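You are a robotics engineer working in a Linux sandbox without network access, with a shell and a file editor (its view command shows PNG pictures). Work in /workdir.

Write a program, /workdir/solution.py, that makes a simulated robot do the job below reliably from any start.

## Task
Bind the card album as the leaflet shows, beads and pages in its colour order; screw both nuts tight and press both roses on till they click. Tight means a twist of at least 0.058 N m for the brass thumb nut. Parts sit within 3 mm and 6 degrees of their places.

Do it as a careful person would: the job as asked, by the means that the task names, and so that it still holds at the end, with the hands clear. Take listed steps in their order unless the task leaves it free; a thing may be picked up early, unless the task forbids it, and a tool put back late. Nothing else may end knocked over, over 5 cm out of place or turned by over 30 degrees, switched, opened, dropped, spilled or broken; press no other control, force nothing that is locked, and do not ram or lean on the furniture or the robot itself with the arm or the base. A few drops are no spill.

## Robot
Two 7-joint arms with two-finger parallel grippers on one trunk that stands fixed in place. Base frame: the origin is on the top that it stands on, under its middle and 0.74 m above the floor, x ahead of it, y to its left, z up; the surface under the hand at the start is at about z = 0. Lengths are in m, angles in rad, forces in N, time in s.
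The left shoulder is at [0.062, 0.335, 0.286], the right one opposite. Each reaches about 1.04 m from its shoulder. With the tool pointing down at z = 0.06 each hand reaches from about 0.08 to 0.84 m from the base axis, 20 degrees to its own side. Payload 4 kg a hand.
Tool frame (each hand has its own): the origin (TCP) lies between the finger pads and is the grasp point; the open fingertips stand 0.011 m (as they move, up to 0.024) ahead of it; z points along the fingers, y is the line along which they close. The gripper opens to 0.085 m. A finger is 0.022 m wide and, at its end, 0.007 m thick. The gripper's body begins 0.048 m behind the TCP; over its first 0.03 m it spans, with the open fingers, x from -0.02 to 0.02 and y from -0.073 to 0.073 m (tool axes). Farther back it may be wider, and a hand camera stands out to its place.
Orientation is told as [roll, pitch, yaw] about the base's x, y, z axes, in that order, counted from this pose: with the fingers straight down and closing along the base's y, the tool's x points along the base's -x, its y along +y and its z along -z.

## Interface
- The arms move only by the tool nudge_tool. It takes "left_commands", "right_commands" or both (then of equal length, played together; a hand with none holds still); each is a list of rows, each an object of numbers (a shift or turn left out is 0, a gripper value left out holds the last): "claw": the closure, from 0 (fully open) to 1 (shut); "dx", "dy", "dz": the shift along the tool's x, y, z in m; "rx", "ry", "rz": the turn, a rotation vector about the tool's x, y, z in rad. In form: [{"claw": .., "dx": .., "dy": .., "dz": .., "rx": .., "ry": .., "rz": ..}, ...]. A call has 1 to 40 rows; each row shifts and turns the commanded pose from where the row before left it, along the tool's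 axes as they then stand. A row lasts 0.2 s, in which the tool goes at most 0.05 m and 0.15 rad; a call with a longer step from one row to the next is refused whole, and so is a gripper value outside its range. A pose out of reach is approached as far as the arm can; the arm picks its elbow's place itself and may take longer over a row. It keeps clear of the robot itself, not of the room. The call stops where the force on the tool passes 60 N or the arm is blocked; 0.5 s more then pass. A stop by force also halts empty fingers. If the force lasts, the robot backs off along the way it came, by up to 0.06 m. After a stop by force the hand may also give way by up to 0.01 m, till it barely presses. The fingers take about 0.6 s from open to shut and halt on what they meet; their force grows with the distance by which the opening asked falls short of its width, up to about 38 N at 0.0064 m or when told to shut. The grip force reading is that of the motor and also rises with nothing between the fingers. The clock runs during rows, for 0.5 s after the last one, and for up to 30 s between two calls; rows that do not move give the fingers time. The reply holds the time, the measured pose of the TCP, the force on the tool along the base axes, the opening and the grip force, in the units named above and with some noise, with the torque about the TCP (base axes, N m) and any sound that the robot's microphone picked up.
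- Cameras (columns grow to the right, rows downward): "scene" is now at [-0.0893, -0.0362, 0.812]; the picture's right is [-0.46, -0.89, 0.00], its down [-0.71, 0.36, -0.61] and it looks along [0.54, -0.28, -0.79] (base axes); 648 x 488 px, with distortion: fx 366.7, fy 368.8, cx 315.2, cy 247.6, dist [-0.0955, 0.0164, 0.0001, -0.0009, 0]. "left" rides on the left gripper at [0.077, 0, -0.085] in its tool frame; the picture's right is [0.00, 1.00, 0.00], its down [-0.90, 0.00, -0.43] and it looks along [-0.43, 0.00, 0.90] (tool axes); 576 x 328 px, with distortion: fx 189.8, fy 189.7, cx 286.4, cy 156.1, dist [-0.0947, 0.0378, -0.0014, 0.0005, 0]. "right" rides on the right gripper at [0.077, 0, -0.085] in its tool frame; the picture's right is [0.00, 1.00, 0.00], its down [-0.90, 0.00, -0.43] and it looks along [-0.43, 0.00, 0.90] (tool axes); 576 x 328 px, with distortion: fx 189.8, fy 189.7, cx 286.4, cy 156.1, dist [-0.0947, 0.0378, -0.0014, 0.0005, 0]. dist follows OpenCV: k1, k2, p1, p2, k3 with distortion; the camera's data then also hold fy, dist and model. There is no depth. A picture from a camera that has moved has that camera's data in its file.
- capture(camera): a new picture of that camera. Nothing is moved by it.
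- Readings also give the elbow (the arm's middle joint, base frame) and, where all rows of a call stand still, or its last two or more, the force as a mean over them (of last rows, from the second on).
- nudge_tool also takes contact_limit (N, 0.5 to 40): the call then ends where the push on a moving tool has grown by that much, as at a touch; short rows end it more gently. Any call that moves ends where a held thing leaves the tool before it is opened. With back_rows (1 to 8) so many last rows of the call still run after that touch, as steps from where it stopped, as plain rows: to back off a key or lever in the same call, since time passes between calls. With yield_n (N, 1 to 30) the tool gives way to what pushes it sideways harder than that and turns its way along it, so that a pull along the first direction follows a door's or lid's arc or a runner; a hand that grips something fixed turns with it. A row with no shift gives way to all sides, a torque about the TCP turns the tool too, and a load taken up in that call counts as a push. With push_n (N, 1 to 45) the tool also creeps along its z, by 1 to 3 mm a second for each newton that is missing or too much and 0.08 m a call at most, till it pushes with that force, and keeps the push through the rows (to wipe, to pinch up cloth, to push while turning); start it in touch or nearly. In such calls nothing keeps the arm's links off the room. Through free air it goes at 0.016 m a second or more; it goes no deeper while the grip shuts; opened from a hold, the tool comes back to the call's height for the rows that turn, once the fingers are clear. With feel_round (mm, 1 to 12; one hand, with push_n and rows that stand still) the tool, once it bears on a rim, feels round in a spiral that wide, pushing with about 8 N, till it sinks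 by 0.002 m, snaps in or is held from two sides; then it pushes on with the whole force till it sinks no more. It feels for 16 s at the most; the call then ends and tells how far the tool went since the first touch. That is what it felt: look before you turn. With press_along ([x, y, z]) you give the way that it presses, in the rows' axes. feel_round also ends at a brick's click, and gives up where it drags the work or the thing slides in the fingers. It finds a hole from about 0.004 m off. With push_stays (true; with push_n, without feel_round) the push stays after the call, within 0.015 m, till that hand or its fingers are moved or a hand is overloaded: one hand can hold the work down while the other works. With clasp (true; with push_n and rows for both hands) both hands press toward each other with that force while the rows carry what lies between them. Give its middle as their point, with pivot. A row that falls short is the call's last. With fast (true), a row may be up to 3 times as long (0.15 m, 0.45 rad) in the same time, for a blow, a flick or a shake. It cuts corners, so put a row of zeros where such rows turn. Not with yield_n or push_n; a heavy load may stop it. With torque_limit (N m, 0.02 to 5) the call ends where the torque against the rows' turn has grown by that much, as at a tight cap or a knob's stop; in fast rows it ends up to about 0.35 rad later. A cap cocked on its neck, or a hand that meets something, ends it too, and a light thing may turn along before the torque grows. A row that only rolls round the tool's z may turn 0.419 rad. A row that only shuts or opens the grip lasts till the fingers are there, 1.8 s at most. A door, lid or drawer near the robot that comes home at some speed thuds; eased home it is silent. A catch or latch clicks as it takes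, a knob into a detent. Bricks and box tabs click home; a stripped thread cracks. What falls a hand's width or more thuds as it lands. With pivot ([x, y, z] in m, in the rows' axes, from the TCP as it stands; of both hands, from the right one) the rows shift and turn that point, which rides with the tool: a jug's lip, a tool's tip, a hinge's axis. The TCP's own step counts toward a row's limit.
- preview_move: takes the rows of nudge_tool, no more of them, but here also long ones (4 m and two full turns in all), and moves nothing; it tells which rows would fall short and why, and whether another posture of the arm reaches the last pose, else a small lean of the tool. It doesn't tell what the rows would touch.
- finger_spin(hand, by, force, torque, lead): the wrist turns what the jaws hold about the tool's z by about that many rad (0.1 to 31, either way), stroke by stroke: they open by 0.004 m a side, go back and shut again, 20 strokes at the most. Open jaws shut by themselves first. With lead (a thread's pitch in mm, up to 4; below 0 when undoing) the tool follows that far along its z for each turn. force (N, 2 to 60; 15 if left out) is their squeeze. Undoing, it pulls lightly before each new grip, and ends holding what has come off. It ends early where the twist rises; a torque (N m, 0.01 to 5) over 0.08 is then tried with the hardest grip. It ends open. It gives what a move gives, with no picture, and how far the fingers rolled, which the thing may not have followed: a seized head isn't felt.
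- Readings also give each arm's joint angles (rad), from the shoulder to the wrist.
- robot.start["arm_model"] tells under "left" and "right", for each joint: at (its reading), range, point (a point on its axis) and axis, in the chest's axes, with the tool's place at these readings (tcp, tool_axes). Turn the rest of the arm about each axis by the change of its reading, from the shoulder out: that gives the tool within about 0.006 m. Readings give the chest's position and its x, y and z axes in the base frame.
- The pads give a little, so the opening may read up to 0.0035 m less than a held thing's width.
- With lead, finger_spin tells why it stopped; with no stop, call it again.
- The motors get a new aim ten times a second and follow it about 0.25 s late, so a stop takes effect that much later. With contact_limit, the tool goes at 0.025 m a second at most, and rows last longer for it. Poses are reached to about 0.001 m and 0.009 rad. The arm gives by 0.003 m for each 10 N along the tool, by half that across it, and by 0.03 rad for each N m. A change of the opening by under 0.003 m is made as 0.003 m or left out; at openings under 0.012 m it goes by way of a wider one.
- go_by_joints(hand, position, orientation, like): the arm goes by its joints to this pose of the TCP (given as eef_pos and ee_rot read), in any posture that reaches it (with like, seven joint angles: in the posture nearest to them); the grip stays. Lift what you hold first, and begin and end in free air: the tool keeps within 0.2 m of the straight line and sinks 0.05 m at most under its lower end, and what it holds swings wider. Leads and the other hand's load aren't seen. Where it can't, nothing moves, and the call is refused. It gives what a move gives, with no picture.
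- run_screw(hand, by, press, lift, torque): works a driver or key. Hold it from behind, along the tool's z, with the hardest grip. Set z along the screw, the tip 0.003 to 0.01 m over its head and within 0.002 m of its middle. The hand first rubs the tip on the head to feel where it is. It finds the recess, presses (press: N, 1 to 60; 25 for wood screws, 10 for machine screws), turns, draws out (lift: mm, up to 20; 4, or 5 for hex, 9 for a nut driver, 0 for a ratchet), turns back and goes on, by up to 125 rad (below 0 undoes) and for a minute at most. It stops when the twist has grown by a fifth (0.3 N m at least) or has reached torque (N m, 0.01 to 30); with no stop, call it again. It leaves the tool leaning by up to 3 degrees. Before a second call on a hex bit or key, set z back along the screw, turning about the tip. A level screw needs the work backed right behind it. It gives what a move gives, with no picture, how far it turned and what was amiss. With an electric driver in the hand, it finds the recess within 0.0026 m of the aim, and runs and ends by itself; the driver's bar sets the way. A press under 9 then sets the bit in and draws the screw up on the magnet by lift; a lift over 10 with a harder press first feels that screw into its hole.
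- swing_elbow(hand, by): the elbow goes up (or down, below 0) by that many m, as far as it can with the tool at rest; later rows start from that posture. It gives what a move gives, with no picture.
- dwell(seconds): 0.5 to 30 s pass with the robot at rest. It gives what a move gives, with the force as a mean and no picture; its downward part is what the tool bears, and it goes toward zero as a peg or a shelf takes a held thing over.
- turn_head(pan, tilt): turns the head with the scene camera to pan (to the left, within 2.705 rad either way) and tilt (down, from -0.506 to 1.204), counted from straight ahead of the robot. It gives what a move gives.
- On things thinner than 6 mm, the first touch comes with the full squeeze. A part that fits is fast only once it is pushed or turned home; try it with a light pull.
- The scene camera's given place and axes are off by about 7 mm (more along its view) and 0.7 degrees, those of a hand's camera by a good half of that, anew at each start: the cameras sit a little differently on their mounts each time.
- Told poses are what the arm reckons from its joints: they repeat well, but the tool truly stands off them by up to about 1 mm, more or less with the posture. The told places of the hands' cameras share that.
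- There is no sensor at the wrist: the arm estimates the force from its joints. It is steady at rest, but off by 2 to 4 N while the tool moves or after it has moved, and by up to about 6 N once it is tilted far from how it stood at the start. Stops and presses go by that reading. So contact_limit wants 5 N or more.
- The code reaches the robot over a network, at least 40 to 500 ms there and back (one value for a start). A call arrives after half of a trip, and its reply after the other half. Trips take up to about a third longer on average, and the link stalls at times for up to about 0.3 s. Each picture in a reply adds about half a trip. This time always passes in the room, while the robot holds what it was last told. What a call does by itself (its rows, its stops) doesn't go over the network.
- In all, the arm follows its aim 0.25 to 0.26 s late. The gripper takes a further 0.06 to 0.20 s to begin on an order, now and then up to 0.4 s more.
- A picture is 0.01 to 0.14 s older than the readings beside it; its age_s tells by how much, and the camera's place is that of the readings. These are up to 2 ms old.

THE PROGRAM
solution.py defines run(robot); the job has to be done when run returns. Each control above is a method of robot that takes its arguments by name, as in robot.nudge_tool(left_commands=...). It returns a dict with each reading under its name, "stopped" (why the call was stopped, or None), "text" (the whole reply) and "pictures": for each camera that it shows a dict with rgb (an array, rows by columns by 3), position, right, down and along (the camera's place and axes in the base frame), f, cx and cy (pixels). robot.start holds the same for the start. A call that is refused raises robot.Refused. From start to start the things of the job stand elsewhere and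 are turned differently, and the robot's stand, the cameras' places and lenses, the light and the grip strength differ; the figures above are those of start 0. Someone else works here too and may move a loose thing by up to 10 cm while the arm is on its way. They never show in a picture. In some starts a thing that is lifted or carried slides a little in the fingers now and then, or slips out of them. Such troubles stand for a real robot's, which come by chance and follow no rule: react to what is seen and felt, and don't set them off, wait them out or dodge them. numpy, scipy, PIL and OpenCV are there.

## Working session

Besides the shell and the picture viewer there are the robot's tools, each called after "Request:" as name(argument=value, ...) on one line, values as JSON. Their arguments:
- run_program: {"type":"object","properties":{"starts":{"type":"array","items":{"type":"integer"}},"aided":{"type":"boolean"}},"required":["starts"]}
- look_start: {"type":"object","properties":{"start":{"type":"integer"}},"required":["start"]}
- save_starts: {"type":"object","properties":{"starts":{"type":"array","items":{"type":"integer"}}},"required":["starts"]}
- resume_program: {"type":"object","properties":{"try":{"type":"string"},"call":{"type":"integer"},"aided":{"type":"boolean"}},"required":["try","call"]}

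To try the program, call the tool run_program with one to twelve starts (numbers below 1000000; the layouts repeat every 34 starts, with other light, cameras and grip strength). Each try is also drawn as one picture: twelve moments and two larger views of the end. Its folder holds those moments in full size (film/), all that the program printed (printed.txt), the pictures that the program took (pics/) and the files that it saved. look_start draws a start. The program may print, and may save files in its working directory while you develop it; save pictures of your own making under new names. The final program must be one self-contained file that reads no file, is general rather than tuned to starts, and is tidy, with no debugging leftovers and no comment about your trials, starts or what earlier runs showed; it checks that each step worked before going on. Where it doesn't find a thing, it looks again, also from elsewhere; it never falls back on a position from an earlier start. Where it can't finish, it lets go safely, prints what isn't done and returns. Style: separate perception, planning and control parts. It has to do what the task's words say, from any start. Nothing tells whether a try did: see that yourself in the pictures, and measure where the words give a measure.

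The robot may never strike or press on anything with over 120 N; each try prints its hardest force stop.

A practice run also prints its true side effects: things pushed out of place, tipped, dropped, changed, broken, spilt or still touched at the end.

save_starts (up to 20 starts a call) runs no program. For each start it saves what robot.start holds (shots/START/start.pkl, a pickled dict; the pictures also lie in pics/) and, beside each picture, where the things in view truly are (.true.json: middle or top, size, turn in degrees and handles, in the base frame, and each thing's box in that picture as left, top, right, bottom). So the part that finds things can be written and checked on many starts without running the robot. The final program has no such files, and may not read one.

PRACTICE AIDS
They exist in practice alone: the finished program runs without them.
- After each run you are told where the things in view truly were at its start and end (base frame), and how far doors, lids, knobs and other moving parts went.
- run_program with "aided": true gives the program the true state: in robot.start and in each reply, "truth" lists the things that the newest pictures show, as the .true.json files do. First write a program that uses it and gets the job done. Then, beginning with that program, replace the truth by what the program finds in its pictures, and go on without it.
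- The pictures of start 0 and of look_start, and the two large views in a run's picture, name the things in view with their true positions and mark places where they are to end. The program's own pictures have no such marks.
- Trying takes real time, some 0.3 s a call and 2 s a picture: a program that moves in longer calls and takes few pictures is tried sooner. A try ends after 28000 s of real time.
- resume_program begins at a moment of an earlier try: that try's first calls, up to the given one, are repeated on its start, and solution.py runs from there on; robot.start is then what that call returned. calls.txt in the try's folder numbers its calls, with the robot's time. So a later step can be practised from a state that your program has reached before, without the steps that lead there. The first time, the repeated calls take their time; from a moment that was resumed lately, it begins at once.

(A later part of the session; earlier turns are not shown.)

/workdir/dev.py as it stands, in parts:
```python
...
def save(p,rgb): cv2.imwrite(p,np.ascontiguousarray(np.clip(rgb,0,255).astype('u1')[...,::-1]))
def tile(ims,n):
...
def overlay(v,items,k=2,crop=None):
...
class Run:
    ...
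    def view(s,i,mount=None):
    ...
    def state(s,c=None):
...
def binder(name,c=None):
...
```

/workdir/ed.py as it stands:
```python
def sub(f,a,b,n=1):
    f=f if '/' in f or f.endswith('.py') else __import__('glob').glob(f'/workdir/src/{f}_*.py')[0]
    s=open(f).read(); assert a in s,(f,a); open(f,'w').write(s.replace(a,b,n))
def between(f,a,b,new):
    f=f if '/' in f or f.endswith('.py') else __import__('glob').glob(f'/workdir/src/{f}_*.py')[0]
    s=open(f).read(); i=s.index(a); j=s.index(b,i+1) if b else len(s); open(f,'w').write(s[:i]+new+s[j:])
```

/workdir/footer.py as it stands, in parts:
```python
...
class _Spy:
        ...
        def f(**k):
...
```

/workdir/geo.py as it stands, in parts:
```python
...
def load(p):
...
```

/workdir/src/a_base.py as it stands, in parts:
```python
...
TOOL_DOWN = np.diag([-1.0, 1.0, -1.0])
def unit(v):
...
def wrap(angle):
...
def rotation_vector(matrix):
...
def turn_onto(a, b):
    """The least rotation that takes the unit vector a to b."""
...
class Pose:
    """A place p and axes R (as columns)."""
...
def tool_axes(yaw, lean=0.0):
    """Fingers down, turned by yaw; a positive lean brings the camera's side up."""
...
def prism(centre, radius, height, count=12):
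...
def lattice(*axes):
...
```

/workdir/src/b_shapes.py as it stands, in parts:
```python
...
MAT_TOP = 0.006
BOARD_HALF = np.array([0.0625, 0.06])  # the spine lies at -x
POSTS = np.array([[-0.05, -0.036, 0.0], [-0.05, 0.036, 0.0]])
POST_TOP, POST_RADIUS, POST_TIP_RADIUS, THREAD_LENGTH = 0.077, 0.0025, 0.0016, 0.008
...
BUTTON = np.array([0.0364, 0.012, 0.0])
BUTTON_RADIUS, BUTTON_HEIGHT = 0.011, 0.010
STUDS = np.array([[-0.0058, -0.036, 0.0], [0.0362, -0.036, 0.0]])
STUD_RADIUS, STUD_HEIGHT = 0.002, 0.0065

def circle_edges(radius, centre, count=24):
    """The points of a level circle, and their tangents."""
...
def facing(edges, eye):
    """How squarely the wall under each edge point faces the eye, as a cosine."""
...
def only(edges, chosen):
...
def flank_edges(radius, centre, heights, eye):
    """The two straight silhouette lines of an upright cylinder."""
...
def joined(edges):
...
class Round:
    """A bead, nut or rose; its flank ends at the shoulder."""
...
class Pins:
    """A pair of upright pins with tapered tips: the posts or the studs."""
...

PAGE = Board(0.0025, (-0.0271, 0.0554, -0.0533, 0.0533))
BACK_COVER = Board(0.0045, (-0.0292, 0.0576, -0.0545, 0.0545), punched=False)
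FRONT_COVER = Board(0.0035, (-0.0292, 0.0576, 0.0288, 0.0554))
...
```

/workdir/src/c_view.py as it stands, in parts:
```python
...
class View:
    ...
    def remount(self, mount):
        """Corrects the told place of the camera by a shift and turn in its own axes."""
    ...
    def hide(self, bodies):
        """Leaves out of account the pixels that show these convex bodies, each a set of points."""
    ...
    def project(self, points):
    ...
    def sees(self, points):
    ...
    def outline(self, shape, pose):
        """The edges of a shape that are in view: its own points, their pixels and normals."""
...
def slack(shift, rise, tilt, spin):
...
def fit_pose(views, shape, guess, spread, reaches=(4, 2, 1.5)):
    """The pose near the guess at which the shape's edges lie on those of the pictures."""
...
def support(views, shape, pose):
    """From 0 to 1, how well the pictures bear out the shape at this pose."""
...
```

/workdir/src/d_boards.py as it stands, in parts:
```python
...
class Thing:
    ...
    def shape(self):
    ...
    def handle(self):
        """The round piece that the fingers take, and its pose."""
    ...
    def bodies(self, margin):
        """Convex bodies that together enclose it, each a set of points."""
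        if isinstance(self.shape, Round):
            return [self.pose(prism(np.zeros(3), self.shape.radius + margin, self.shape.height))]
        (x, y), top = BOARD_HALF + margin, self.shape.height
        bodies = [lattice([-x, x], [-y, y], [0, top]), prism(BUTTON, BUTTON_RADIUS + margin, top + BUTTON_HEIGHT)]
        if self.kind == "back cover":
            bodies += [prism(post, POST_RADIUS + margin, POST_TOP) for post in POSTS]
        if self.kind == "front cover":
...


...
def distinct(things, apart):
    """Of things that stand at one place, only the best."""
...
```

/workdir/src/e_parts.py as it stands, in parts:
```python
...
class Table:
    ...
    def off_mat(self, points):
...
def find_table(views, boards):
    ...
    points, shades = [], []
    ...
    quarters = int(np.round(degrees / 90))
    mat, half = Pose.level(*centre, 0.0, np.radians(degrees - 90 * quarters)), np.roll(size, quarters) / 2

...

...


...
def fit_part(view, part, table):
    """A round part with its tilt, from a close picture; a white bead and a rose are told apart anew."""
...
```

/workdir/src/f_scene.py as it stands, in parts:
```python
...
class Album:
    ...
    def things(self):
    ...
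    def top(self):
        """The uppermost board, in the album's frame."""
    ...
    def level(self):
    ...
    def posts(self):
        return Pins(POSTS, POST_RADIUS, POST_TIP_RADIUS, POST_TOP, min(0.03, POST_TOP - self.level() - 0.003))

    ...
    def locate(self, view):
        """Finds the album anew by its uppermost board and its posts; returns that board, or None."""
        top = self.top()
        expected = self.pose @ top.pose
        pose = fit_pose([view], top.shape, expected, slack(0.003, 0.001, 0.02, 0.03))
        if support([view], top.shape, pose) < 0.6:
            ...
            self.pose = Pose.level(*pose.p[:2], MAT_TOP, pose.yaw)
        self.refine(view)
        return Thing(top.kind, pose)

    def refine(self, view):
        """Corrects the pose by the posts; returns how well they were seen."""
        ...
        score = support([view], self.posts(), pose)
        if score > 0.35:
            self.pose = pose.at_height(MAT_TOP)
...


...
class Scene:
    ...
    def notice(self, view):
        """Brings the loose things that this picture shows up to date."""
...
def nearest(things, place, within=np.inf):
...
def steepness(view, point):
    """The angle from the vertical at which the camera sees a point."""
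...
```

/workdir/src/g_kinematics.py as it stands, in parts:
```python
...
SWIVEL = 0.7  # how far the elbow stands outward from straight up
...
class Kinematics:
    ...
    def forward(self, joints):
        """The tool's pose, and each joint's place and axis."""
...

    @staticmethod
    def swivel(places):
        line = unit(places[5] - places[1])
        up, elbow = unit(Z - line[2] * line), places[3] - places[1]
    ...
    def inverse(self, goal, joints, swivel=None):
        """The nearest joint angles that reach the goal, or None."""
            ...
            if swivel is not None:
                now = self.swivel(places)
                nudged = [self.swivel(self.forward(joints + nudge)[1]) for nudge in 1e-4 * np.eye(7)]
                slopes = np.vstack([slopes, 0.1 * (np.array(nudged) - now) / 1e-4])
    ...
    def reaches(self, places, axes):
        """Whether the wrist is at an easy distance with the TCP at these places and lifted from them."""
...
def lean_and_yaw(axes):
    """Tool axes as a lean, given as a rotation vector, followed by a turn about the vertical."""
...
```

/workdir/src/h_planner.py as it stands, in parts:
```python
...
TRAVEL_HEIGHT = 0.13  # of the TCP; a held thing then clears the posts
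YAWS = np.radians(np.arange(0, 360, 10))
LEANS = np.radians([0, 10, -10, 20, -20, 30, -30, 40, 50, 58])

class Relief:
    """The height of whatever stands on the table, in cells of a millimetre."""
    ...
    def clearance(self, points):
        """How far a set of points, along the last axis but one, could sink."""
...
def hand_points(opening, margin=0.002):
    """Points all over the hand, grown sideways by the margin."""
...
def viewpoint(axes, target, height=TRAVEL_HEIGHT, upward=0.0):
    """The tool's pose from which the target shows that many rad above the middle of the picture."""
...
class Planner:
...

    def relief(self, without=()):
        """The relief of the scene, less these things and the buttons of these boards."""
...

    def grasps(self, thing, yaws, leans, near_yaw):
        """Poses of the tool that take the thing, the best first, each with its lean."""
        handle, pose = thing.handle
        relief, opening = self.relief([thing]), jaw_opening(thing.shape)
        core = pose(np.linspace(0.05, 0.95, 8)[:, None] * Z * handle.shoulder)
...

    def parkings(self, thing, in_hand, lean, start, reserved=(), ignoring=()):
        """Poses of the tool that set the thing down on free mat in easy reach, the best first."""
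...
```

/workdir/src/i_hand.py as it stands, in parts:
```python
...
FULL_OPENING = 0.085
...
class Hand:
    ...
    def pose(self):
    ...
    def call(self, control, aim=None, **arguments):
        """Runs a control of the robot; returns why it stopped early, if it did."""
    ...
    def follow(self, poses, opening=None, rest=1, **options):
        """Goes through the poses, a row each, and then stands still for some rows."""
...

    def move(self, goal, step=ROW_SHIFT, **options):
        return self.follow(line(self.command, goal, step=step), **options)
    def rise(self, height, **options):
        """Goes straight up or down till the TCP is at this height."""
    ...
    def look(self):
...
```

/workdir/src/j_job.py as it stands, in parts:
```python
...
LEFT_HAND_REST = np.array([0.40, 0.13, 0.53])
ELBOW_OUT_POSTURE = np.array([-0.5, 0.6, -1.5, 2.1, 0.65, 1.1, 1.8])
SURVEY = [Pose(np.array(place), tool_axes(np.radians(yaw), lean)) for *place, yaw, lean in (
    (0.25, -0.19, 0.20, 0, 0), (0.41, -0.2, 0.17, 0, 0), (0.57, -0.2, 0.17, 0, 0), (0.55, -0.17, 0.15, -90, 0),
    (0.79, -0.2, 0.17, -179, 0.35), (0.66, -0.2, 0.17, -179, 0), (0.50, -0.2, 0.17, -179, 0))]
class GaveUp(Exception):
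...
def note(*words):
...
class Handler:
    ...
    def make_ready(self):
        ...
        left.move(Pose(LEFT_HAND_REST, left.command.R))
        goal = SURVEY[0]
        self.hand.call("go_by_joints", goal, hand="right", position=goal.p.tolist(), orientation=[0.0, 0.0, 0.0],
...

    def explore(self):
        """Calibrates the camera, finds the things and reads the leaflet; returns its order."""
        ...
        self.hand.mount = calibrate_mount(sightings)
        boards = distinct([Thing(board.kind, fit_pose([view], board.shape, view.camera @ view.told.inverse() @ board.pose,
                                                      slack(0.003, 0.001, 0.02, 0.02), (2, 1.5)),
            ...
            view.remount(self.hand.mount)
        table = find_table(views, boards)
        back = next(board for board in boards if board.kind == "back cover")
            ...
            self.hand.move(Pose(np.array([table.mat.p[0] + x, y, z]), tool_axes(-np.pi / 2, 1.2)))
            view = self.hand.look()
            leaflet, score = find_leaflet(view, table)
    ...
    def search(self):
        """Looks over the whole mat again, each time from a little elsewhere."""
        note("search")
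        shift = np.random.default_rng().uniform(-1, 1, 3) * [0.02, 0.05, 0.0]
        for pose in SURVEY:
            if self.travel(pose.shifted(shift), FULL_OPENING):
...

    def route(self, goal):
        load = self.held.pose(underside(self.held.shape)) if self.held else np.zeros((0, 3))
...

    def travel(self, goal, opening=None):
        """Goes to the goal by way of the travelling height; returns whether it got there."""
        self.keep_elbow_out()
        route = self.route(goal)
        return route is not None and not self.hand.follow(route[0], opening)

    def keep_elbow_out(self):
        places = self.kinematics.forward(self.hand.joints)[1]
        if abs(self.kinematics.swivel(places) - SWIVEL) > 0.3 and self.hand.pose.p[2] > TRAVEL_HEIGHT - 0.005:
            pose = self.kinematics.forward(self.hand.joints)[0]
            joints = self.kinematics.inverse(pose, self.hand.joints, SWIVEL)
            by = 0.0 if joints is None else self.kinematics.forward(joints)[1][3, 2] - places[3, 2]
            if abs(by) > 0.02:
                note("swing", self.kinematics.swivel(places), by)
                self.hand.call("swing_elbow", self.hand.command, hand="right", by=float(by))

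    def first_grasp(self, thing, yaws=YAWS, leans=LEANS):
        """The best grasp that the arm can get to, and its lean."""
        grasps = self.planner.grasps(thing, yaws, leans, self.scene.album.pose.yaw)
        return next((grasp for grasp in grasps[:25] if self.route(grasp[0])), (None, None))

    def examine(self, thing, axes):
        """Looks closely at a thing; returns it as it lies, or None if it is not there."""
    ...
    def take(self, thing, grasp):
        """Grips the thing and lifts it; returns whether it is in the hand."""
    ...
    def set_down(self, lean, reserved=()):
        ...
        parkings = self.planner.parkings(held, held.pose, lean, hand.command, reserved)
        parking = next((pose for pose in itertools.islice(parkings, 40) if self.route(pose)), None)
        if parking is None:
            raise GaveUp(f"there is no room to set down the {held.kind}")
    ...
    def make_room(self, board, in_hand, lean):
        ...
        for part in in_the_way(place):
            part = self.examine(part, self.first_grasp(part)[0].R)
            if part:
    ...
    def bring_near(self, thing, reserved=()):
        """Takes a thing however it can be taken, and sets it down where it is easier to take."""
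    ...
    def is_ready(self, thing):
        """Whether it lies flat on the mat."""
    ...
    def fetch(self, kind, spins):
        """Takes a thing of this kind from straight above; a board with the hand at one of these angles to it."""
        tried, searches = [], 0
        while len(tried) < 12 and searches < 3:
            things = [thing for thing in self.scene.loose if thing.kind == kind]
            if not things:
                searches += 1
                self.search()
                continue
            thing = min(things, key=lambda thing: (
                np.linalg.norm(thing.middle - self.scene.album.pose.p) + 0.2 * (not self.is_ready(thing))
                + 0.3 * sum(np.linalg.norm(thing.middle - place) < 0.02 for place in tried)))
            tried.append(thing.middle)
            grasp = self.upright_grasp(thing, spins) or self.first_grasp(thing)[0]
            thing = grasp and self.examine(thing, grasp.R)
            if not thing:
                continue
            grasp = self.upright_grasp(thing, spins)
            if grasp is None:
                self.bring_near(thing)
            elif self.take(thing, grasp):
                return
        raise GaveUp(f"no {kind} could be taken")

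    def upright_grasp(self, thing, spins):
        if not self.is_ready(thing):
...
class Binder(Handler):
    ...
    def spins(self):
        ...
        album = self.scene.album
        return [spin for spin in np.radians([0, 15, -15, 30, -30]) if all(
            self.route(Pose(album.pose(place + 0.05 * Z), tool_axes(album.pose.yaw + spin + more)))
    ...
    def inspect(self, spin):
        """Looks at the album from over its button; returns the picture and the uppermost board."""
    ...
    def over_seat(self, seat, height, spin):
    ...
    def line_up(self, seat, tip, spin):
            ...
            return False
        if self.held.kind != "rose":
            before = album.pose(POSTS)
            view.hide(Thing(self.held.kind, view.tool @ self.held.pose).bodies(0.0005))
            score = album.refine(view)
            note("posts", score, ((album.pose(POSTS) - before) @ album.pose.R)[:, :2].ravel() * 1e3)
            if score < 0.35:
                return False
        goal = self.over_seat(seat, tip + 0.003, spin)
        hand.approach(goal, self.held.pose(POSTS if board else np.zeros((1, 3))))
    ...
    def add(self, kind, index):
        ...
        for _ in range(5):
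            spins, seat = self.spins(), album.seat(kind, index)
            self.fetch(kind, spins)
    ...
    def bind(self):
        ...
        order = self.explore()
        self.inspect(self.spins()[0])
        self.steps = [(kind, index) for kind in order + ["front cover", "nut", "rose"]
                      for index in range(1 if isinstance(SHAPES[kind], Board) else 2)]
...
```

```bash
cd /workdir; for f in runs/014_*/notes.txt; do grep -E '^c[0-9]' $f | grep -v -E "swing|flank|stop:" | grep -B1 -A3 -E "bring near (pink|white|nut|rose)" | cut -c1-100 | sed "s/^/${f:14:3} /"; done | grep -v -e '--$'
```

```text
202 c62 p18 t122 examined pink bead [ 0.7294 -0.2165  0.006 ] 0.000 0.912
202 c62 p18 t122 bring near pink bead 0.000 0.000
202 c64 p19 t125 hover [-0.2232  0.0985  0.0158] 0.859 1.000
202 c66 p19 t129 gripped 0.017 [ 0.25 -0.   25.87] [ 0.25 -0.55 25.87]
202 c73 p20 t140 examined green page [ 0.8719 -0.126   0.0058] 0.000 0.807
203 c166 p43 t329 examined pink bead [ 0.3794 -0.0211  0.006 ] 0.000 0.823
203 c166 p43 t329 bring near pink bead 50.000 0.000
203 c169 p44 t335 hover [-0.0623  0.2638  0.0054] 0.768 1.000
203 c171 p44 t339 gripped 0.016 [ 0.11  0.   24.83] [ 0.11 -0.25 24.83]
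203 c178 p45 t357 examined pink bead [ 0.3854 -0.0508  0.006 ] 0.000 0.904
203 c197 p49 t392 examined pink bead [ 0.7605 -0.3833  0.006 ] 0.000 0.841
203 c197 p49 t392 bring near pink bead -10.000 0.000
203 c199 p50 t395 hover [ 0.1864 -0.1239 -0.0076] 0.649 1.000
203 c201 p50 t400 gripped 0.017 [-0.61  0.   25.74] [-0.61 -0.42 25.74]
203 c208 p51 t410 examined pink bead [ 0.7387 -0.3459  0.006 ] 0.000 0.894
203 c317 p79 t603 examined pink bead [ 0.3126 -0.3748  0.006 ] 0.000 0.862
203 c317 p79 t603 bring near pink bead 100.000 -10.000
203 c320 p80 t610 hover [-0.5256  0.0309 -0.0118] 0.771 1.000
203 c322 p80 t614 gripped 0.017 [ 0.14 -0.   25.32] [ 0.14 -0.1  25.32]
203 c329 p81 t627 examined pink bead [ 0.3674 -0.3395  0.006 ] 0.000 0.901
204 c266 p66 t403 examined white bead [ 0.7942 -0.3635  0.006 ] 0.000 0.927
204 c266 p66 t403 bring near white bead 0.000 -10.000
204 c268 p67 t404 hover [ 0.1063 -0.0768 -0.0175] 0.867 1.000
204 c270 p67 t408 gripped 0.017 [ 7.17 -0.   27.29] [ 7.17 -0.64 27.29]
204 c277 p68 t417 examined white bead [ 0.739 -0.34   0.006] 0.000 0.936
204 c331 p81 t495 examined pink bead [ 0.6727 -0.3877 -0.    ] 0.000 0.874
204 c331 p81 t495 bring near pink bead 90.000 0.000
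204 c334 p82 t498 hover [ 0.0429  0.1318 -0.0059] 0.646 1.000
204 c336 p82 t502 gripped 0.016 [-9.24 -0.   26.22] [-9.24  0.94 26.22]
204 c343 p83 t512 examined pink bead [ 0.7031 -0.3399  0.006 ] 0.000 0.915
205 c226 p58 t403 examined white bead [ 0.6899 -0.3862  0.0022] 16.010 0.962
205 c226 p58 t403 bring near white bead 90.000 0.000
205 c229 p59 t408 hover [-0.2424  0.3732  0.0114] 0.657 1.000
205 c231 p59 t412 gripped 0.017 [-6.46 -0.   23.32] [-6.46 -0.43 23.32]
205 c238 p60 t423 examined white bead [ 0.6919 -0.3386  0.006 ] 0.000 0.936
205 c258 p64 t469 examined white bead [ 0.3977 -0.3799  0.006 ] 43.466 0.953
205 c258 p64 t469 bring near white bead 90.000 -20.000
205 c261 p65 t474 hover [-0.5521 -0.1332 -0.0418] 0.830 1.000
205 c263 p65 t478 gripped 0.017 [ 0.21  0.   24.61] [ 0.21 -0.45 24.61]
205 c271 p66 t492 examined white bead [ 0.3899 -0.3414  0.006 ] 0.000 0.934
205 c345 p83 t626 examined pink bead [ 0.4519 -0.3896 -0.    ] 0.000 0.801
205 c345 p83 t626 bring near pink bead 90.000 0.000
205 c348 p84 t632 hover [-0.1041  0.1103 -0.0047] 0.684 1.000
205 c350 p84 t635 gripped 0.016 [-5.35 -0.   26.16] [-5.35 -1.36 26.16]
205 c357 p85 t646 examined pink bead [ 0.4518 -0.3403  0.006 ] 0.000 0.922
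208 c111 p30 t184 examined white bead [ 0.2738 -0.3739  0.006 ] 0.000 0.952
208 c111 p30 t184 bring near white bead 0.000 10.000
208 c113 p31 t186 hover [ 0.0712 -0.203  -0.009 ] 0.844 1.000
208 c115 p31 t190 gripped 0.016 [-6.54 -0.   26.4 ] [-6.54 -0.1  26.4 ]
208 c122 p32 t198 examined white bead [ 0.3652 -0.3539  0.006 ] 0.000 0.893
208 c226 p58 t360 examined white bead [ 0.4547 -0.3948  0.0085] 89.954 0.636
208 c226 p58 t360 bring near white bead 90.000 0.000
208 c229 p59 t365 hover [-0.4471 -0.5231 -0.0215] 0.396 1.000
208 c231 p59 t368 gripped 0.016 [ 1.81 -0.   17.43] [ 1.81 -0.01 17.43]
208 c232 p59 t369 lost white bead [ 0.4542 -0.3934  0.1302]
208 c250 p67 t406 examined white bead [ 0.4128 -0.3876 -0.    ] 0.000 0.858
208 c250 p67 t406 bring near white bead 90.000 0.000
208 c252 p68 t409 hover [-0.3549 -0.1056 -0.0195] 0.634 1.000
208 c254 p68 t412 gripped 0.016 [-9.47 -0.   25.43] [-9.47  0.01 25.43]
208 c263 p69 t432 examined white bead [ 0.4126 -0.3402  0.006 ] 0.000 0.910
208 c282 p73 t460 examined white bead [ 0.8516 -0.0162  0.006 ] 0.000 0.734
208 c282 p73 t460 bring near white bead 20.000 -30.000
208 c284 p74 t462 hover [ 0.108   0.5441 -0.0023] 0.776 1.000
208 c286 p74 t465 gripped 0.016 [11.46  0.   26.09] [11.46  0.6  26.09]
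208 c293 p75 t476 examined white bead [ 0.6841 -0.0617  0.006 ] 0.000 0.938
208 c348 p88 t556 examined pink bead [ 0.3721 -0.0227  0.006 ] 0.000 0.853
208 c348 p88 t556 bring near pink bead 0.000 0.000
208 c350 p89 t558 hover [ 0.2146  0.2711 -0.0157] 0.797 1.000
208 c352 p89 t562 gripped 0.016 [ 0.38  0.   25.04] [ 0.38 -0.09 25.04]
208 c359 p90 t570 examined pink bead [ 0.3732 -0.053   0.006 ] 0.000 0.906
209 c62 p18 t111 examined pink bead [ 0.7053 -0.1653  0.006 ] 0.000 0.908
209 c62 p18 t111 bring near pink bead 0.000 0.000
209 c64 p19 t113 hover [ 0.559  -0.9954  0.002 ] 0.862 1.000
209 c66 p19 t116 gripped 0.017 [ 0.07  0.   25.53] [ 0.07  0.41 25.53]
209 c73 p20 t125 examined green page [ 0.8639 -0.1019  0.0068] 0.000 0.809
209 c311 p80 t456 examined pink bead [ 0.4103 -0.382   0.0022] 21.950 0.838
209 c311 p80 t456 bring near pink bead 90.000 -20.000
209 c314 p81 t461 hover [-0.5249  0.1398  0.0482] 0.716 1.000
209 c316 p81 t464 gripped 0.017 [ 2.53 -0.   27.51] [ 2.53 -0.26 27.51]
209 c324 p82 t482 examined pink bead [ 0.4033 -0.3418  0.006 ] 0.000 0.902
210 c301 p75 t520 examined pink bead [ 0.7029 -0.0108 -0.    ] 0.000 0.745
210 c301 p75 t520 bring near pink bead 90.000 -10.000
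210 c304 p76 t524 hover [ 0.0778  0.2182 -0.001 ] 0.662 1.000
210 c306 p76 t528 gripped 0.017 [ 9.76 -0.   26.54] [ 9.76 -0.58 26.54]
210 c313 p77 t545 examined pink bead [ 0.6783 -0.0528  0.006 ] 0.000 0.874
210 c337 p82 t589 examined pink bead [ 0.7998 -0.3753  0.006 ] 0.000 0.858
210 c337 p82 t589 bring near pink bead 0.000 -10.000
210 c339 p83 t592 hover [ 0.3286  0.171  -0.0123] 0.766 1.000
210 c341 p83 t596 gripped 0.017 [ 6.02 -0.   26.  ] [ 6.02  0.57 26.  ]
210 c348 p84 t606 examined pink bead [ 0.7383 -0.3412  0.006 ] 0.000 0.914
211 c226 p58 t428 examined white bead [ 0.4631 -0.3849  0.008 ] 73.050 0.800
211 c226 p58 t428 bring near white bead 90.000 -10.000
211 c229 p59 t438 hover [-0.1188 -0.1728 -0.0123] 0.424 1.000
211 c231 p59 t442 gripped 0.016 [-4.68 -0.   20.08] [-4.68 -0.12 20.08]
211 c240 p60 t463 examined white bead [ 0.4574 -0.3362  0.006 ] 0.000 0.890
```

```bash
cd /workdir; cat > t6.py <<'E'
from dev import *
ims=[]
for name,c,ps,pos in (('014_start208',224,(58,59),(.454,-.389,.008)),('014_start211',224,(58,59),(.464,-.389,.008))):
    r=Run(name); sc=r.state(c)['scene']; v=r.view(ps[0]); sc.notice(v); t=nearest(sc.loose,np.array(pos),.02); f=fit_part(v,t,sc.table); print(f.kind,f.middle,f.pose.R[:,2],f.score)
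    for p in ps:
        v=r.view(p); u=v.project(np.array([pos]))[0]; ims+=[overlay(v,[],8,(u,25)),overlay(v,[(f.shape,f.pose)],8,(u,25))]
save('v/a.png',tile(ims,4))
E
python t6.py
```

```text
white bead [ 0.4546 -0.3898  0.0085] [-0.0123  0.9999  0.0008] 0.6357616488065158
white bead [ 0.463  -0.3896  0.0094] [-0.0271 -0.9562  0.2915] 0.800435695509441
```

View /workdir/v/a.png

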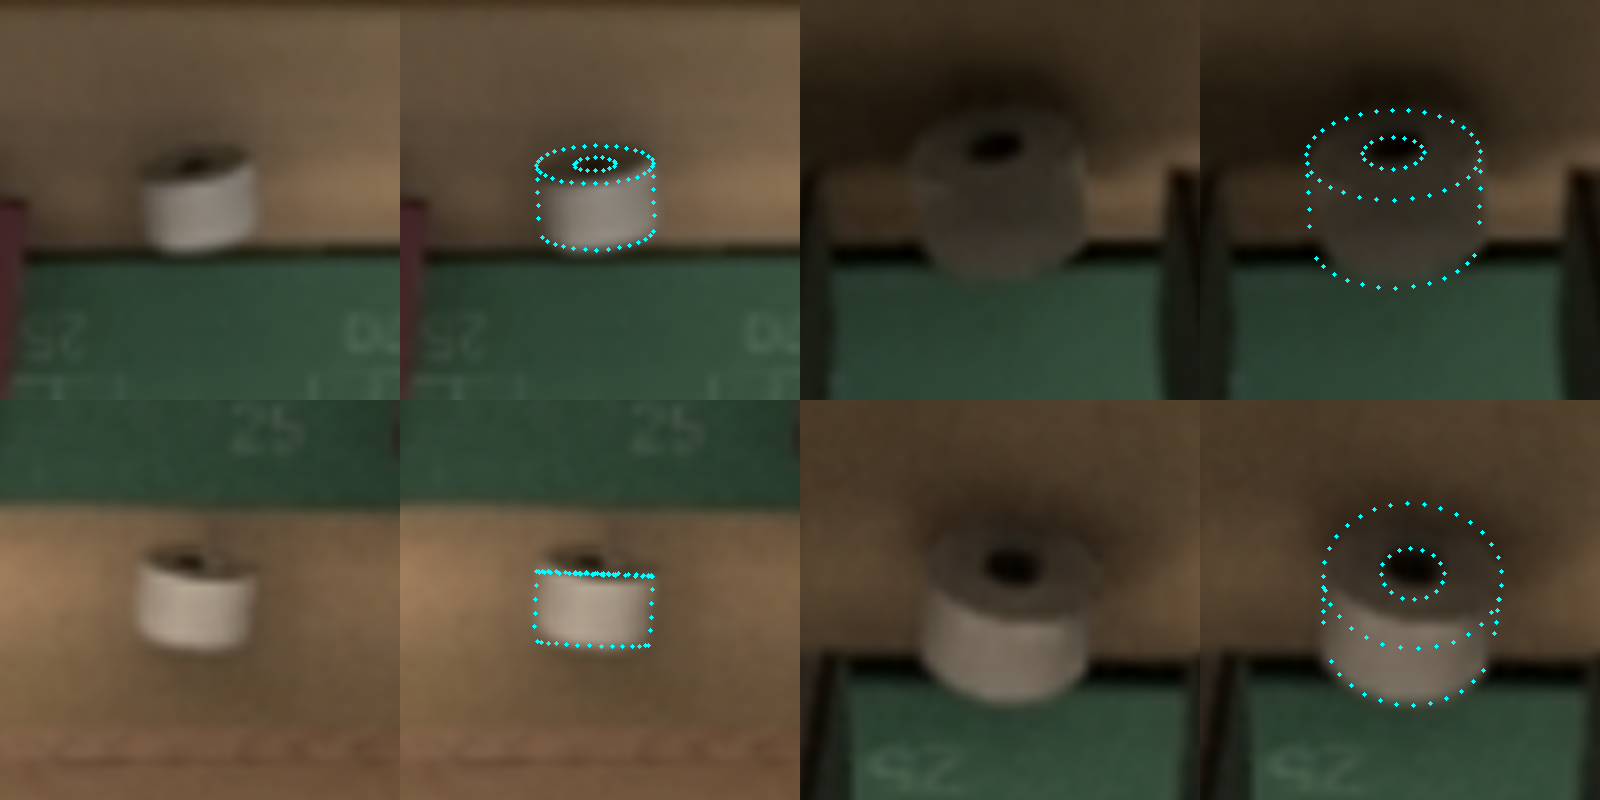

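```bash
cd /workdir; cat > t6.py <<'E'
from dev import *
ims=[]
for name,ps in (('014_start209',(86,87,88,89,90,91,92)),('014_start205',(90,92,95)),('014_start210',(89,91,94))):
    r=Run(name); al=r.state(10**6)['scene'].album; cov=[t for t in r.state()['scene'].loose if t.kind=='front cover'][0]
    for k,p in enumerate(ps):
        v=r.view(p)
        gs=[cov.pose, al.pose@al.top().pose, v.tool@Pose(np.array([.037,-.012,.029]),TOOL_DOWN)]
        fits=[fit_pose([v],FRONT_COVER,g,slack(.003,.002,.02,.03)) for g in gs]; c=max(fits,key=lambda f:support([v],FRONT_COVER,f))
        out=[]
        for s in STUDS:
            sh=Round(.0022,.005,.005); q=fit_pose([v],sh,c@Pose(s+Z*.0045),slack(.001,.0001,0,0),(3,2,1.5)); out.append(((c.inverse()@q).p[:2]*1e3).round(1))
            if name.endswith('9') and p in (87,89,92): ims.append(overlay(v,[(sh,q)],14,(v.project(c(s+Z*.007)[None])[0],10)))
        print(name,p,round(support([v],FRONT_COVER,c),2),out)
r=Run('014_start209')
for pos in ([0.42,-0.295,0.013],[0.734,-0.384,0.012]):
    best=sorted(range(r.n),key=lambda i:np.linalg.norm(r.d['views'][i]['told'][0]-pos)+ (0 if r.view(i).sees(np.array([pos]))[0] else 1))[:3]
    for i in best: v=r.view(i); ims.append(overlay(v,[],7,(v.project(np.array([pos]))[0],20)))
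save('v/a.png',tile(ims,6))
E
python t6.py; python - <<'E'
import json,glob
S=set()
for f in glob.glob('/workdir/shots/*/**/*.true.json',recursive=True):
    d=json.load(open(f)); d=d if isinstance(d,list) else d.get('things',d)
    for x in d:
        if 'rose' in x['name'] or 'nut' in x['name']: S.add((x['name'],tuple(x['size']),x.get('tilt'),x['centre'][2]))
print(sorted(S))
E
```

```text
014_start209 86 0.83 [array([ -4.6, -35.3]), array([ 36.2, -35.4])]
014_start209 87 0.82 [array([ -5.2, -35. ]), array([ 35.8, -35.4])]
014_start209 88 0.82 [array([ -5.3, -35.6]), array([ 35.9, -34.3])]
014_start209 89 0.82 [array([ -4.9, -35.6]), array([ 36. , -34.3])]
014_start209 90 0.83 [array([ -5.1, -35.3]), array([ 36.2, -35. ])]
014_start209 91 0.79 [array([ -4.9, -35.5]), array([ 36.1, -34.7])]
014_start209 92 0.79 [array([ -5.3, -35.3]), array([ 35.8, -34.9])]
014_start205 90 0.85 [array([ -5. , -35.1]), array([ 35.9, -34.8])]
014_start205 92 0.81 [array([ -4.9, -34.6]), array([ 35.8, -34.8])]
014_start205 95 0.83 [array([ -5. , -35.1]), array([ 36.2, -34.6])]
014_start210 89 0.81 [array([ -5. , -35.8]), array([ 36.3, -36.1])]
014_start210 91 0.79 [array([ -5.1, -35.2]), array([ 35.7, -35.2])]
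014_start210 94 0.82 [array([ -4.9, -35.6]), array([ 36. , -34.8])]
[('brass thumb nut', (0.025, 0.025, 0.013), 0, 0.013)]
```

View /workdir/v/a.png

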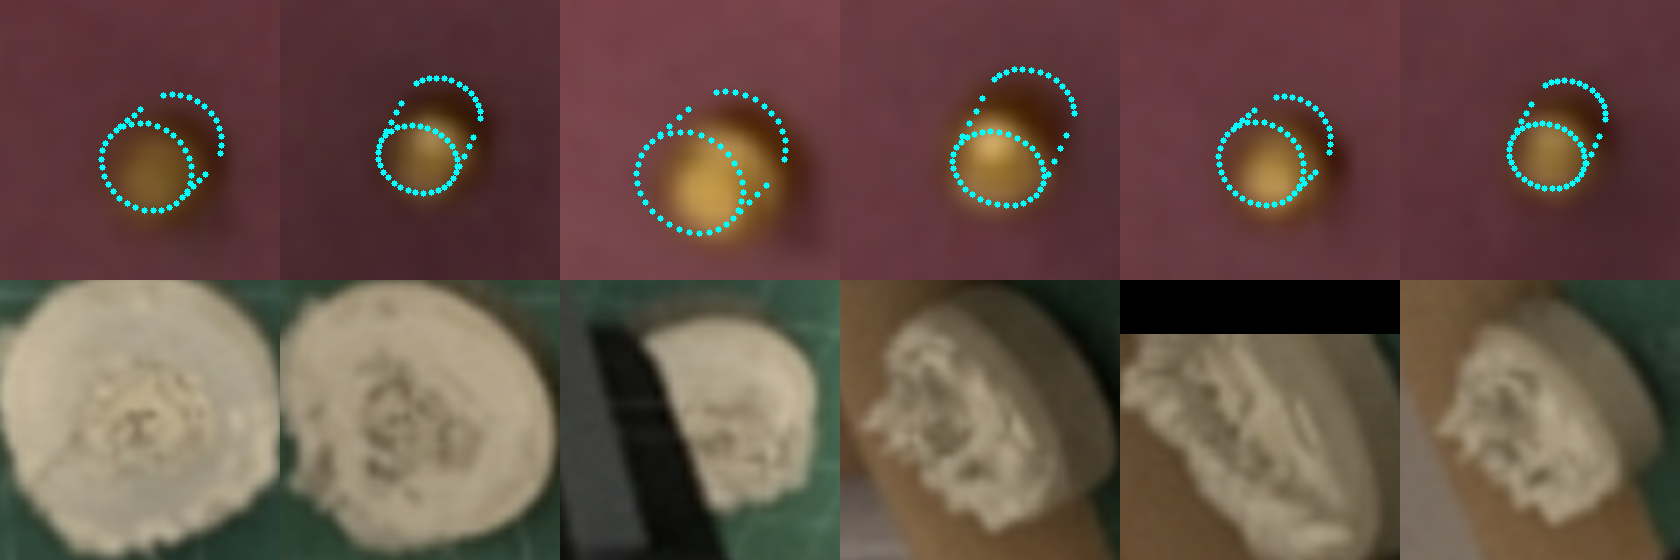

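```bash
cd /workdir; cat > t6.py <<'E'
from dev import *
from scipy.optimize import least_squares
@dataclass(frozen=True)
class Ball:
    radius: float
    def edges(self, eye):
        R=turn_onto(Z,unit(eye)); p,t=circle_edges(self.radius,np.zeros(3),20); return p@R.T,t@R.T
obs=[[],[]]
for s in (200,202,203,204,205,209,210,211,208):
    r=Run(f'014_start{s}'); cov=[t for t in r.state()['scene'].loose if t.kind=='front cover'][0]; g=Pose.level(*cov.pose.p[:2],MAT_TOP,cov.pose.yaw)
    for p in range(min(r.n,88)):
        w=r.d['views'][p]
        if np.linalg.norm(w['told'][0]-g.p)>.27: continue
        v=r.view(p)
        if v.outline(FRONT_COVER,g)[3]<.85: continue
        c=fit_pose([v],FRONT_COVER,g,slack(.003,.0003,.002,.03))
        if support([v],FRONT_COVER,c)<.75: continue
        for k,st in enumerate(([-.005,-.035,.0075],[.036,-.035,.0075])):
            q=fit_pose([v],Ball(.0023),c@Pose(np.array(st)),slack(.002,.0001,0,0),(2,1.5)); sc=support([v],Ball(.0023),q)
            if sc>.6: ci=c.inverse(); obs[k].append((ci(v.camera.p),unit(ci(q.p)-ci(v.camera.p))))
for o in obs:
    E=np.array([a for a,b in o]); D=np.array([b for a,b in o])
    f=least_squares(lambda x:np.cross(x-E,D).ravel(),np.zeros(3),loss='soft_l1',f_scale=.0003); print(len(o),f.x*1e3,np.std(f.fun)*1e3,D.mean(0),D.std(0))
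E
python t6.py
```

```text
25 [ -4.3429 -35.3818   7.9724] 0.1922870526831829 [ 0.165  -0.437  -0.7047] [0.2893 0.4425 0.0755]
37 [ 36.5174 -35.3555   7.9088] 0.2396962379876188 [ 0.2426 -0.4676 -0.6907] [0.2467 0.4183 0.0979]
```

```bash
cd /workdir; cat > e1.py <<'E'
from ed import *
# shapes
sub('b','''STUDS = np.array([[-0.0058, -0.036, 0.0], [0.0362, -0.036, 0.0]])
STUD_RADIUS, STUD_HEIGHT = 0.002, 0.0065''','''STUDS = np.array([[-0.0044, -0.0354, 0.0], [0.0365, -0.0354, 0.0]])
STUD_RADIUS, STUD_HEIGHT = 0.0023, 0.0067''')
between('b','@dataclass(frozen=True)\nclass Pins','PAGE = Board','''@dataclass(frozen=True)
class Posts:
    """The back cover's posts with their tapered tips; so much of them is bare."""

    bare: float

    def edges(self, eye):
        edges = []
        for place in POSTS:
            shoulder = circle_edges(POST_RADIUS, place + (POST_TOP - 0.002) * Z, 12)
            edges += [circle_edges(POST_TIP_RADIUS, place + POST_TOP * Z, 16),
                      only(shoulder, np.abs(facing(shoulder, eye)) < 0.25),
                      flank_edges(POST_RADIUS, place, POST_TOP - np.linspace(0.003, self.bare, 8), eye)]
        return joined(edges)


@dataclass(frozen=True)
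class Stud:
    """The ball head of the stud that stands at this place."""

    foot: np.ndarray

    def edges(self, eye):
        centre = self.foot + (STUD_HEIGHT - STUD_RADIUS) * Z
        outline = Pose(centre, turn_onto(Z, unit(eye - centre)))
        points, tangents = circle_edges(STUD_RADIUS, np.zeros(3))
        return outline(points), tangents @ outline.R.T


''')
between('d','''        (x, y), top = BOARD_HALF + margin''','''        if self.kind == "back cover":''','''        top, tiles = self.shape.height, 1 if self.pose.tilt < 0.03 else 8
        xs, ys = (np.linspace(-half, half, tiles + 1) for half in BOARD_HALF + margin)
        bodies = [prism(BUTTON, BUTTON_RADIUS + margin, top + BUTTON_HEIGHT)]
        bodies += [lattice(xs[i:i + 2], ys[j:j + 2], [0, top]) for i in range(tiles) for j in range(tiles)]
''')
sub('d','"""Convex bodies that together enclose it, each a set of points."""','"""Convex bodies that together enclose it, each a set of points; the first is the handle."""')
between('h','    def relief(self','    def route(','''    def relief(self, target):
        """The relief of the scene with this thing in it, less its handle."""
        others = [thing for thing in self.scene.loose + self.scene.album.things() if thing is not target]
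        return Relief(self.scene, [body for thing in others for body in thing.bodies(0.001)] + target.bodies(0.001)[1:])

''')
sub('h','self.relief([thing])','self.relief(thing)')
sub('e','np.roll(size, quarters) / 2','np.roll(size, quarters) / 2 + 0.001')
# album
sub('f','return Pins(POSTS, POST_RADIUS, POST_TIP_RADIUS, POST_TOP, min(0.03, POST_TOP - self.level() - 0.003))','''return Posts(min(0.03, POST_TOP - self.level() - 0.003))

    def caps(self):
        """The bodies of its nuts and roses, which hide the posts and studs."""
        return [body for thing in self.things() if thing.kind in ("nut", "rose") for body in thing.bodies(0.002)]''')
sub('f','''        top = self.top()
        expected''','''        top = self.top()
        view.hide(self.caps())
        expected''')
sub('f','        self.refine(view)\n','        self.refine(view, self.posts())\n')
between('f','    def refine(','        if score > 0.35','''    def refine(self, view, pins):
        """Corrects the pose by the posts or a stud; returns how well they were seen."""
        pose = fit_pose([view], pins, self.pose, slack(0.001, 0.0001, 0, 0.01), (3, 2, 1.5))
        score = support([view], pins, pose)
''')
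between('j','        if self.held.kind != "rose":','        goal = self.over_seat(seat, tip + 0.003','''        before = album.pose(POSTS)
        view.hide(Thing(self.held.kind, view.tool @ self.held.pose).bodies(0.0005) + album.caps())
        score = album.refine(view, Stud(seat.p) if self.held.kind == "rose" else album.posts())
        note("posts", score, ((album.pose(POSTS) - before) @ album.pose.R)[:, :2].ravel() * 1e3)
        if score < 0.35:
            return False
''')
# kinematics
sub('g','''    @staticmethod
    def swivel(places):
''','''    def swivel(self, joints):
        places = self.forward(joints)[1]
''')
sub('g','now = self.swivel(places)','now = self.swivel(joints)')
sub('g','self.swivel(self.forward(joints + nudge)[1])','self.swivel(joints + nudge)')
sub('h','''    def grasps(self''','''    def way_back(self, joints):
        """Postures that lead clear of the leaflet to the usual one at the hub, or none."""
        usual = self.kinematics.inverse(Pose(HUB, TOOL_DOWN), USUAL_POSTURE, SWIVEL)
        usual[6] = np.clip(joints[6], -2.4, 2.4)
        relief, points = Relief(self.scene, []), hand_points(0.04)
        if any(relief.clearance(self.kinematics.forward(posture)[0](points)) < 0.1
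               for posture in np.linspace(joints, usual, 20)):
            return []
        return np.linspace(joints, usual, int(np.abs(usual - joints).max()) + 2)[1:]

    def grasps(self''')
sub('h','YAWS = np','''HUB = np.array([0.48, -0.25, 0.2])  # of the TCP, where the arm has room to change its posture
USUAL_POSTURE = np.array([-0.5, 0.6, -1.5, 2.1, 0.65, 1.1, 1.8])
YAWS = np''')
sub('j','ELBOW_OUT_POSTURE = np.array([-0.5, 0.6, -1.5, 2.1, 0.65, 1.1, 1.8])\n','')
sub('i','    def move(self','''    def take_posture(self, pose, joints):
        """Goes by the joints to this pose, in the posture nearest to these angles; returns whether it did."""
        orientation = Rotation.from_matrix(pose.R @ TOOL_DOWN).as_euler("xyz")
        try:
            return not self.call("go_by_joints", pose, hand=self.side, position=pose.p.tolist(),
                                 orientation=orientation.tolist(), like=joints.tolist())
        except self.robot.Refused as refusal:
            note("refused", refusal)
            return False

    def move(self''')
between('j','        goal = SURVEY[0]','    def explore','''        self.hand.take_posture(SURVEY[0], self.kinematics.inverse(SURVEY[0], USUAL_POSTURE, SWIVEL))

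''')
between('j','        boards = distinct([Thing(board.kind, fit_pose','        table = find_table','''        boards = distinct([Thing(board.kind, view.camera @ view.told.inverse() @ board.pose,
                                 board.score - steepness(view, board.middle)) for view, board in sightings], 0.05)
        for view in views:
            view.remount(self.hand.mount)
        for board in boards:
            board.pose = fit_pose(views_of(board, views), board.shape, Pose.level(*board.pose.p[:2], MAT_TOP, board.pose.yaw),
                                  slack(0.003, 0.0002, 0.002, 0.02), (3, 2, 1.5))
''')
sub('j','fit_pose(views_of(board, views), board.shape, Pose.level(*board.pose.p[:2], MAT_TOP, board.pose.yaw),','fit_pose([view for view, seen in sightings if nearest(boards, seen.middle) is board], board.shape,\n                                  Pose.level(*board.pose.p[:2], MAT_TOP, board.pose.yaw),')
between('j','    def travel(','    def first_grasp','''    def travel(self, goal, opening=None):
        """Goes to the goal by way of the travelling height; returns whether it got there."""
        route = self.route(goal)
        if route is None or self.hand.follow(route[0], opening):
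            return False
        error = goal.inverse() @ self.hand.pose
        if np.linalg.norm(error.p) > 0.003 or np.linalg.norm(rotation_vector(error.R)) > 0.02:
            note("fell short", error.p * 1e3, rotation_vector(error.R), self.hand.joints, route[1])
        return np.linalg.norm(error.p) < 0.005 and np.linalg.norm(rotation_vector(error.R)) < 0.05

    def straighten(self):
        """Brings the arm back to its usual posture if the elbow has wandered or the wrist has flipped."""
        hand = self.hand
        if hand.joints[5] < 0 or abs(self.kinematics.swivel(hand.joints) - SWIVEL) > 0.7:
            note("straighten", hand.joints, self.kinematics.swivel(hand.joints))
            if not self.travel(Pose(HUB, tool_axes(lean_and_yaw(hand.pose.R)[1])), FULL_OPENING):
                hand.rise(HUB[2])
            all(hand.take_posture(self.kinematics.forward(joints)[0], joints)
                for joints in self.planner.way_back(hand.joints))
            note("straightened", hand.joints, self.kinematics.swivel(hand.joints))

''')
between('j','    def examine(','        view = self.hand.look()','''    def go_to_see(self, thing, grasp):
        """Brings the camera near the thing, if it can with the hand turned as for the grasp."""
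        upward = 0.2 if isinstance(thing.shape, Board) else 0.1
        yaw = lean_and_yaw((grasp or self.hand.pose).R)[1]
        yaws = sorted(YAWS[::3], key=lambda other: abs(wrap(other - yaw)))
        choices = ([grasp.R] if grasp else []) + [tool_axes(yaw, lean) for lean in (0.0, 0.35, 0.7) for yaw in yaws]
        poses = (viewpoint(axes, thing.middle, height, upward) for axes in choices for height in (TRAVEL_HEIGHT, 0.17))
        relief, points = Relief(self.scene, []), hand_points(FULL_OPENING)
        return any(self.travel(pose, FULL_OPENING) for pose in poses
                   if self.kinematics.reaches(pose.p, pose.R) and relief.clearance(pose(points)) > 0.015)

    def examine(self, thing, grasp):
        """Looks closely at a thing; returns it as it lies, or None if it is not there."""
        if not self.go_to_see(thing, grasp):
            return None
''')
sub('j','part = self.examine(part, self.first_grasp(part)[0].R)','part = self.examine(part, self.first_grasp(part)[0])')
between('j','        tried, searches = [], 0','    def upright_grasp','''        tried, searches = [], 0
        while len(tried) < 14 and searches < 3:
            self.straighten()
            tries = {thing: sum(np.linalg.norm(thing.middle - place) < 0.02 for place in tried)
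                     for thing in self.scene.loose if thing.kind == kind}
            if min(tries.values(), default=np.inf) >= 2 * (searches + 1):
                searches += 1
                self.search()
                continue
            thing = min(tries, key=lambda thing: np.linalg.norm(thing.middle - self.scene.album.pose.p)
                        + 0.2 * (not self.is_ready(thing)) + 10 * self.scene.table.off_mat(thing.middle).clip(0) + tries[thing])
            tried.append(thing.middle)
            thing = self.examine(thing, self.upright_grasp(thing, spins) or self.first_grasp(thing)[0])
            grasp = thing and self.upright_grasp(thing, spins)
            if thing and not grasp:
                self.bring_near(thing)
            elif thing and self.take(thing, grasp):
                return
        raise GaveUp(f"no {kind} could be taken")

''')
sub('j','''        parking = next((pose for pose in itertools.islice(parkings, 40) if self.route(pose)), None)
''','''        parking = next((pose for pose in itertools.islice(parkings, 200)
                        if self.planner.is_easy_to_take(Thing(held.kind, pose @ held.pose)) and self.route(pose)), None)
''')
sub('h','    def parkings(','''    def is_easy_to_take(self, thing):
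        """Whether the hand could come down squarely on a board that lies so."""
        if isinstance(thing.shape, Round):
            return True
        flat = Thing(thing.kind, Pose.level(*thing.pose.p[:2], MAT_TOP, thing.pose.yaw))
        return len(self.grasps(flat, flat.pose.yaw + SPINS, [0.0], 0.0)) >= 3

    def parkings(''')
sub('h','LEANS = np','SPINS = np.radians([0, 15, -15, 30, -30])  # of the hand against the album, with the posts in sight\nLEANS = np')
sub('j','np.radians([0, 15, -15, 30, -30]) if all(','SPINS if all(')
sub('j','''            spins, seat = self.spins(), album.seat(kind, index)''','''            self.straighten()
            spins, seat = self.spins(), album.seat(kind, index)''')
sub('j','''        note("search")
''','''        note("search")
        self.straighten()
''')
sub('j','''        self.inspect(self.spins()[0])
''','''        self.straighten()
        self.inspect(self.spins()[0])
''')
E
python e1.py; cat > t6.py <<'E'
from dev import *
for s in (200,201,202,203,204,206,207,208,211):
    b=binder(f'014_start{s}'); kind=b.steps[0][0]; K=b.kinematics
    print('==',s,kind,'joints',b.hand.joints,'swivel',K.swivel(b.hand.joints).round(2))
    rt=b.route(Pose(HUB,tool_axes(lean_and_yaw(b.hand.pose.R)[1])))
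    if rt:
        w=b.planner.way_back(rt[1]); print(rt[1]); print(np.array([np.r_[q,K.forward(q)[0].p] for q in w]).round(2))
E
python t6.py
```

```text
== 200 blue page joints [ 0.843  0.979  1.08   1.311  2.293 -1.34   0.227] swivel -0.85
[ 0.9732  0.6501  1.2625  1.7597  2.4843 -1.2346  0.4687]
[[ 0.48  0.66  0.46  1.74  1.88 -0.42  0.47  0.69 -0.17  0.15]
 [-0.02  0.67 -0.35  1.72  1.27  0.39  0.47  0.7  -0.25  0.15]
 [-0.52  0.68 -1.16  1.71  0.66  1.21  0.47  0.48 -0.25  0.2 ]]
== 201 green page joints [-0.117  0.764 -0.949  1.714 -2.424 -1.045  0.476] swivel 0.64
[-0.4947  0.6386 -1.0895  1.7097 -2.5324 -1.1764  0.7999]
[[-0.5   0.65 -1.11  1.71 -1.73 -0.58  0.8   0.7  -0.2   0.3 ]
 [-0.51  0.66 -1.12  1.71 -0.94  0.02  0.8   0.68 -0.04  0.39]
 [-0.52  0.67 -1.14  1.71 -0.14  0.61  0.8   0.52 -0.03  0.3 ]
 [-0.52  0.68 -1.16  1.71  0.66  1.21  0.8   0.48 -0.25  0.2 ]]
== 202 front cover joints [ 0.833  0.96   1.047  1.311 -0.827  1.321 -2.911] swivel -0.82
[ 0.9595  0.6288  1.2263  1.7615 -0.6319  1.2151 -2.6808]
[]
== 203 pink bead joints [ 0.822  0.962  1.038  1.304 -0.815  1.316 -2.934] swivel -0.81
[ 0.9547  0.6216  1.214   1.7618 -0.6231  1.209  -2.7059]
[]
== 204 pink bead joints [ 0.806  0.934  0.967  1.304  2.382 -1.288  0.173] swivel -0.75
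[ 0.9217  0.5833  1.1333  1.7599  2.5701 -1.1743  0.3867]
[[ 0.44  0.61  0.37  1.74  1.93 -0.38  0.39  0.69 -0.16  0.17]
 [-0.04  0.65 -0.39  1.73  1.3   0.41  0.39  0.71 -0.24  0.17]
 [-0.52  0.68 -1.16  1.71  0.66  1.21  0.39  0.48 -0.25  0.2 ]]
== 206 blue page joints [-0.243  1.049 -0.515  1.166 -2.628 -1.051  1.607] swivel 0.46
[-0.2781  0.4813 -0.6749  1.7168 -2.8042 -1.0626  1.4066]
[[-0.34  0.53 -0.8   1.71 -1.94 -0.5   1.41  0.7  -0.23  0.28]
 [-0.4   0.58 -0.92  1.71 -1.07  0.07  1.41  0.68 -0.06  0.36]
 [-0.46  0.63 -1.04  1.71 -0.21  0.64  1.41  0.52 -0.03  0.28]
 [-0.52  0.68 -1.16  1.71  0.66  1.21  1.41  0.48 -0.25  0.2 ]]
== 207 green page joints [-0.295  1.005 -0.82   1.077  0.691  1.316  1.216] swivel 0.7
[-0.4487  0.5888 -0.9833  1.7101  0.5346  1.1372  0.9592]
[[-0.52  0.68 -1.16  1.71  0.66  1.21  0.96  0.48 -0.25  0.2 ]]
== 208 pink bead joints [-0.136  1.042 -1.114  1.278  0.916  1.351  2.213] swivel 0.94
[-0.5662  0.777  -1.3175  1.7072  0.7825  1.2964  2.2365]
[[-0.52  0.68 -1.16  1.71  0.66  1.21  2.24  0.48 -0.25  0.2 ]]
== 211 white bead joints [-0.091  0.979 -0.965  1.271  0.794  1.283  2.262] swivel 0.79
[-0.5204  0.6746 -1.1561  1.7085  0.6584  1.2062  2.3269]
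[[-0.52  0.68 -1.16  1.71  0.66  1.21  2.33  0.48 -0.25  0.2 ]]
```

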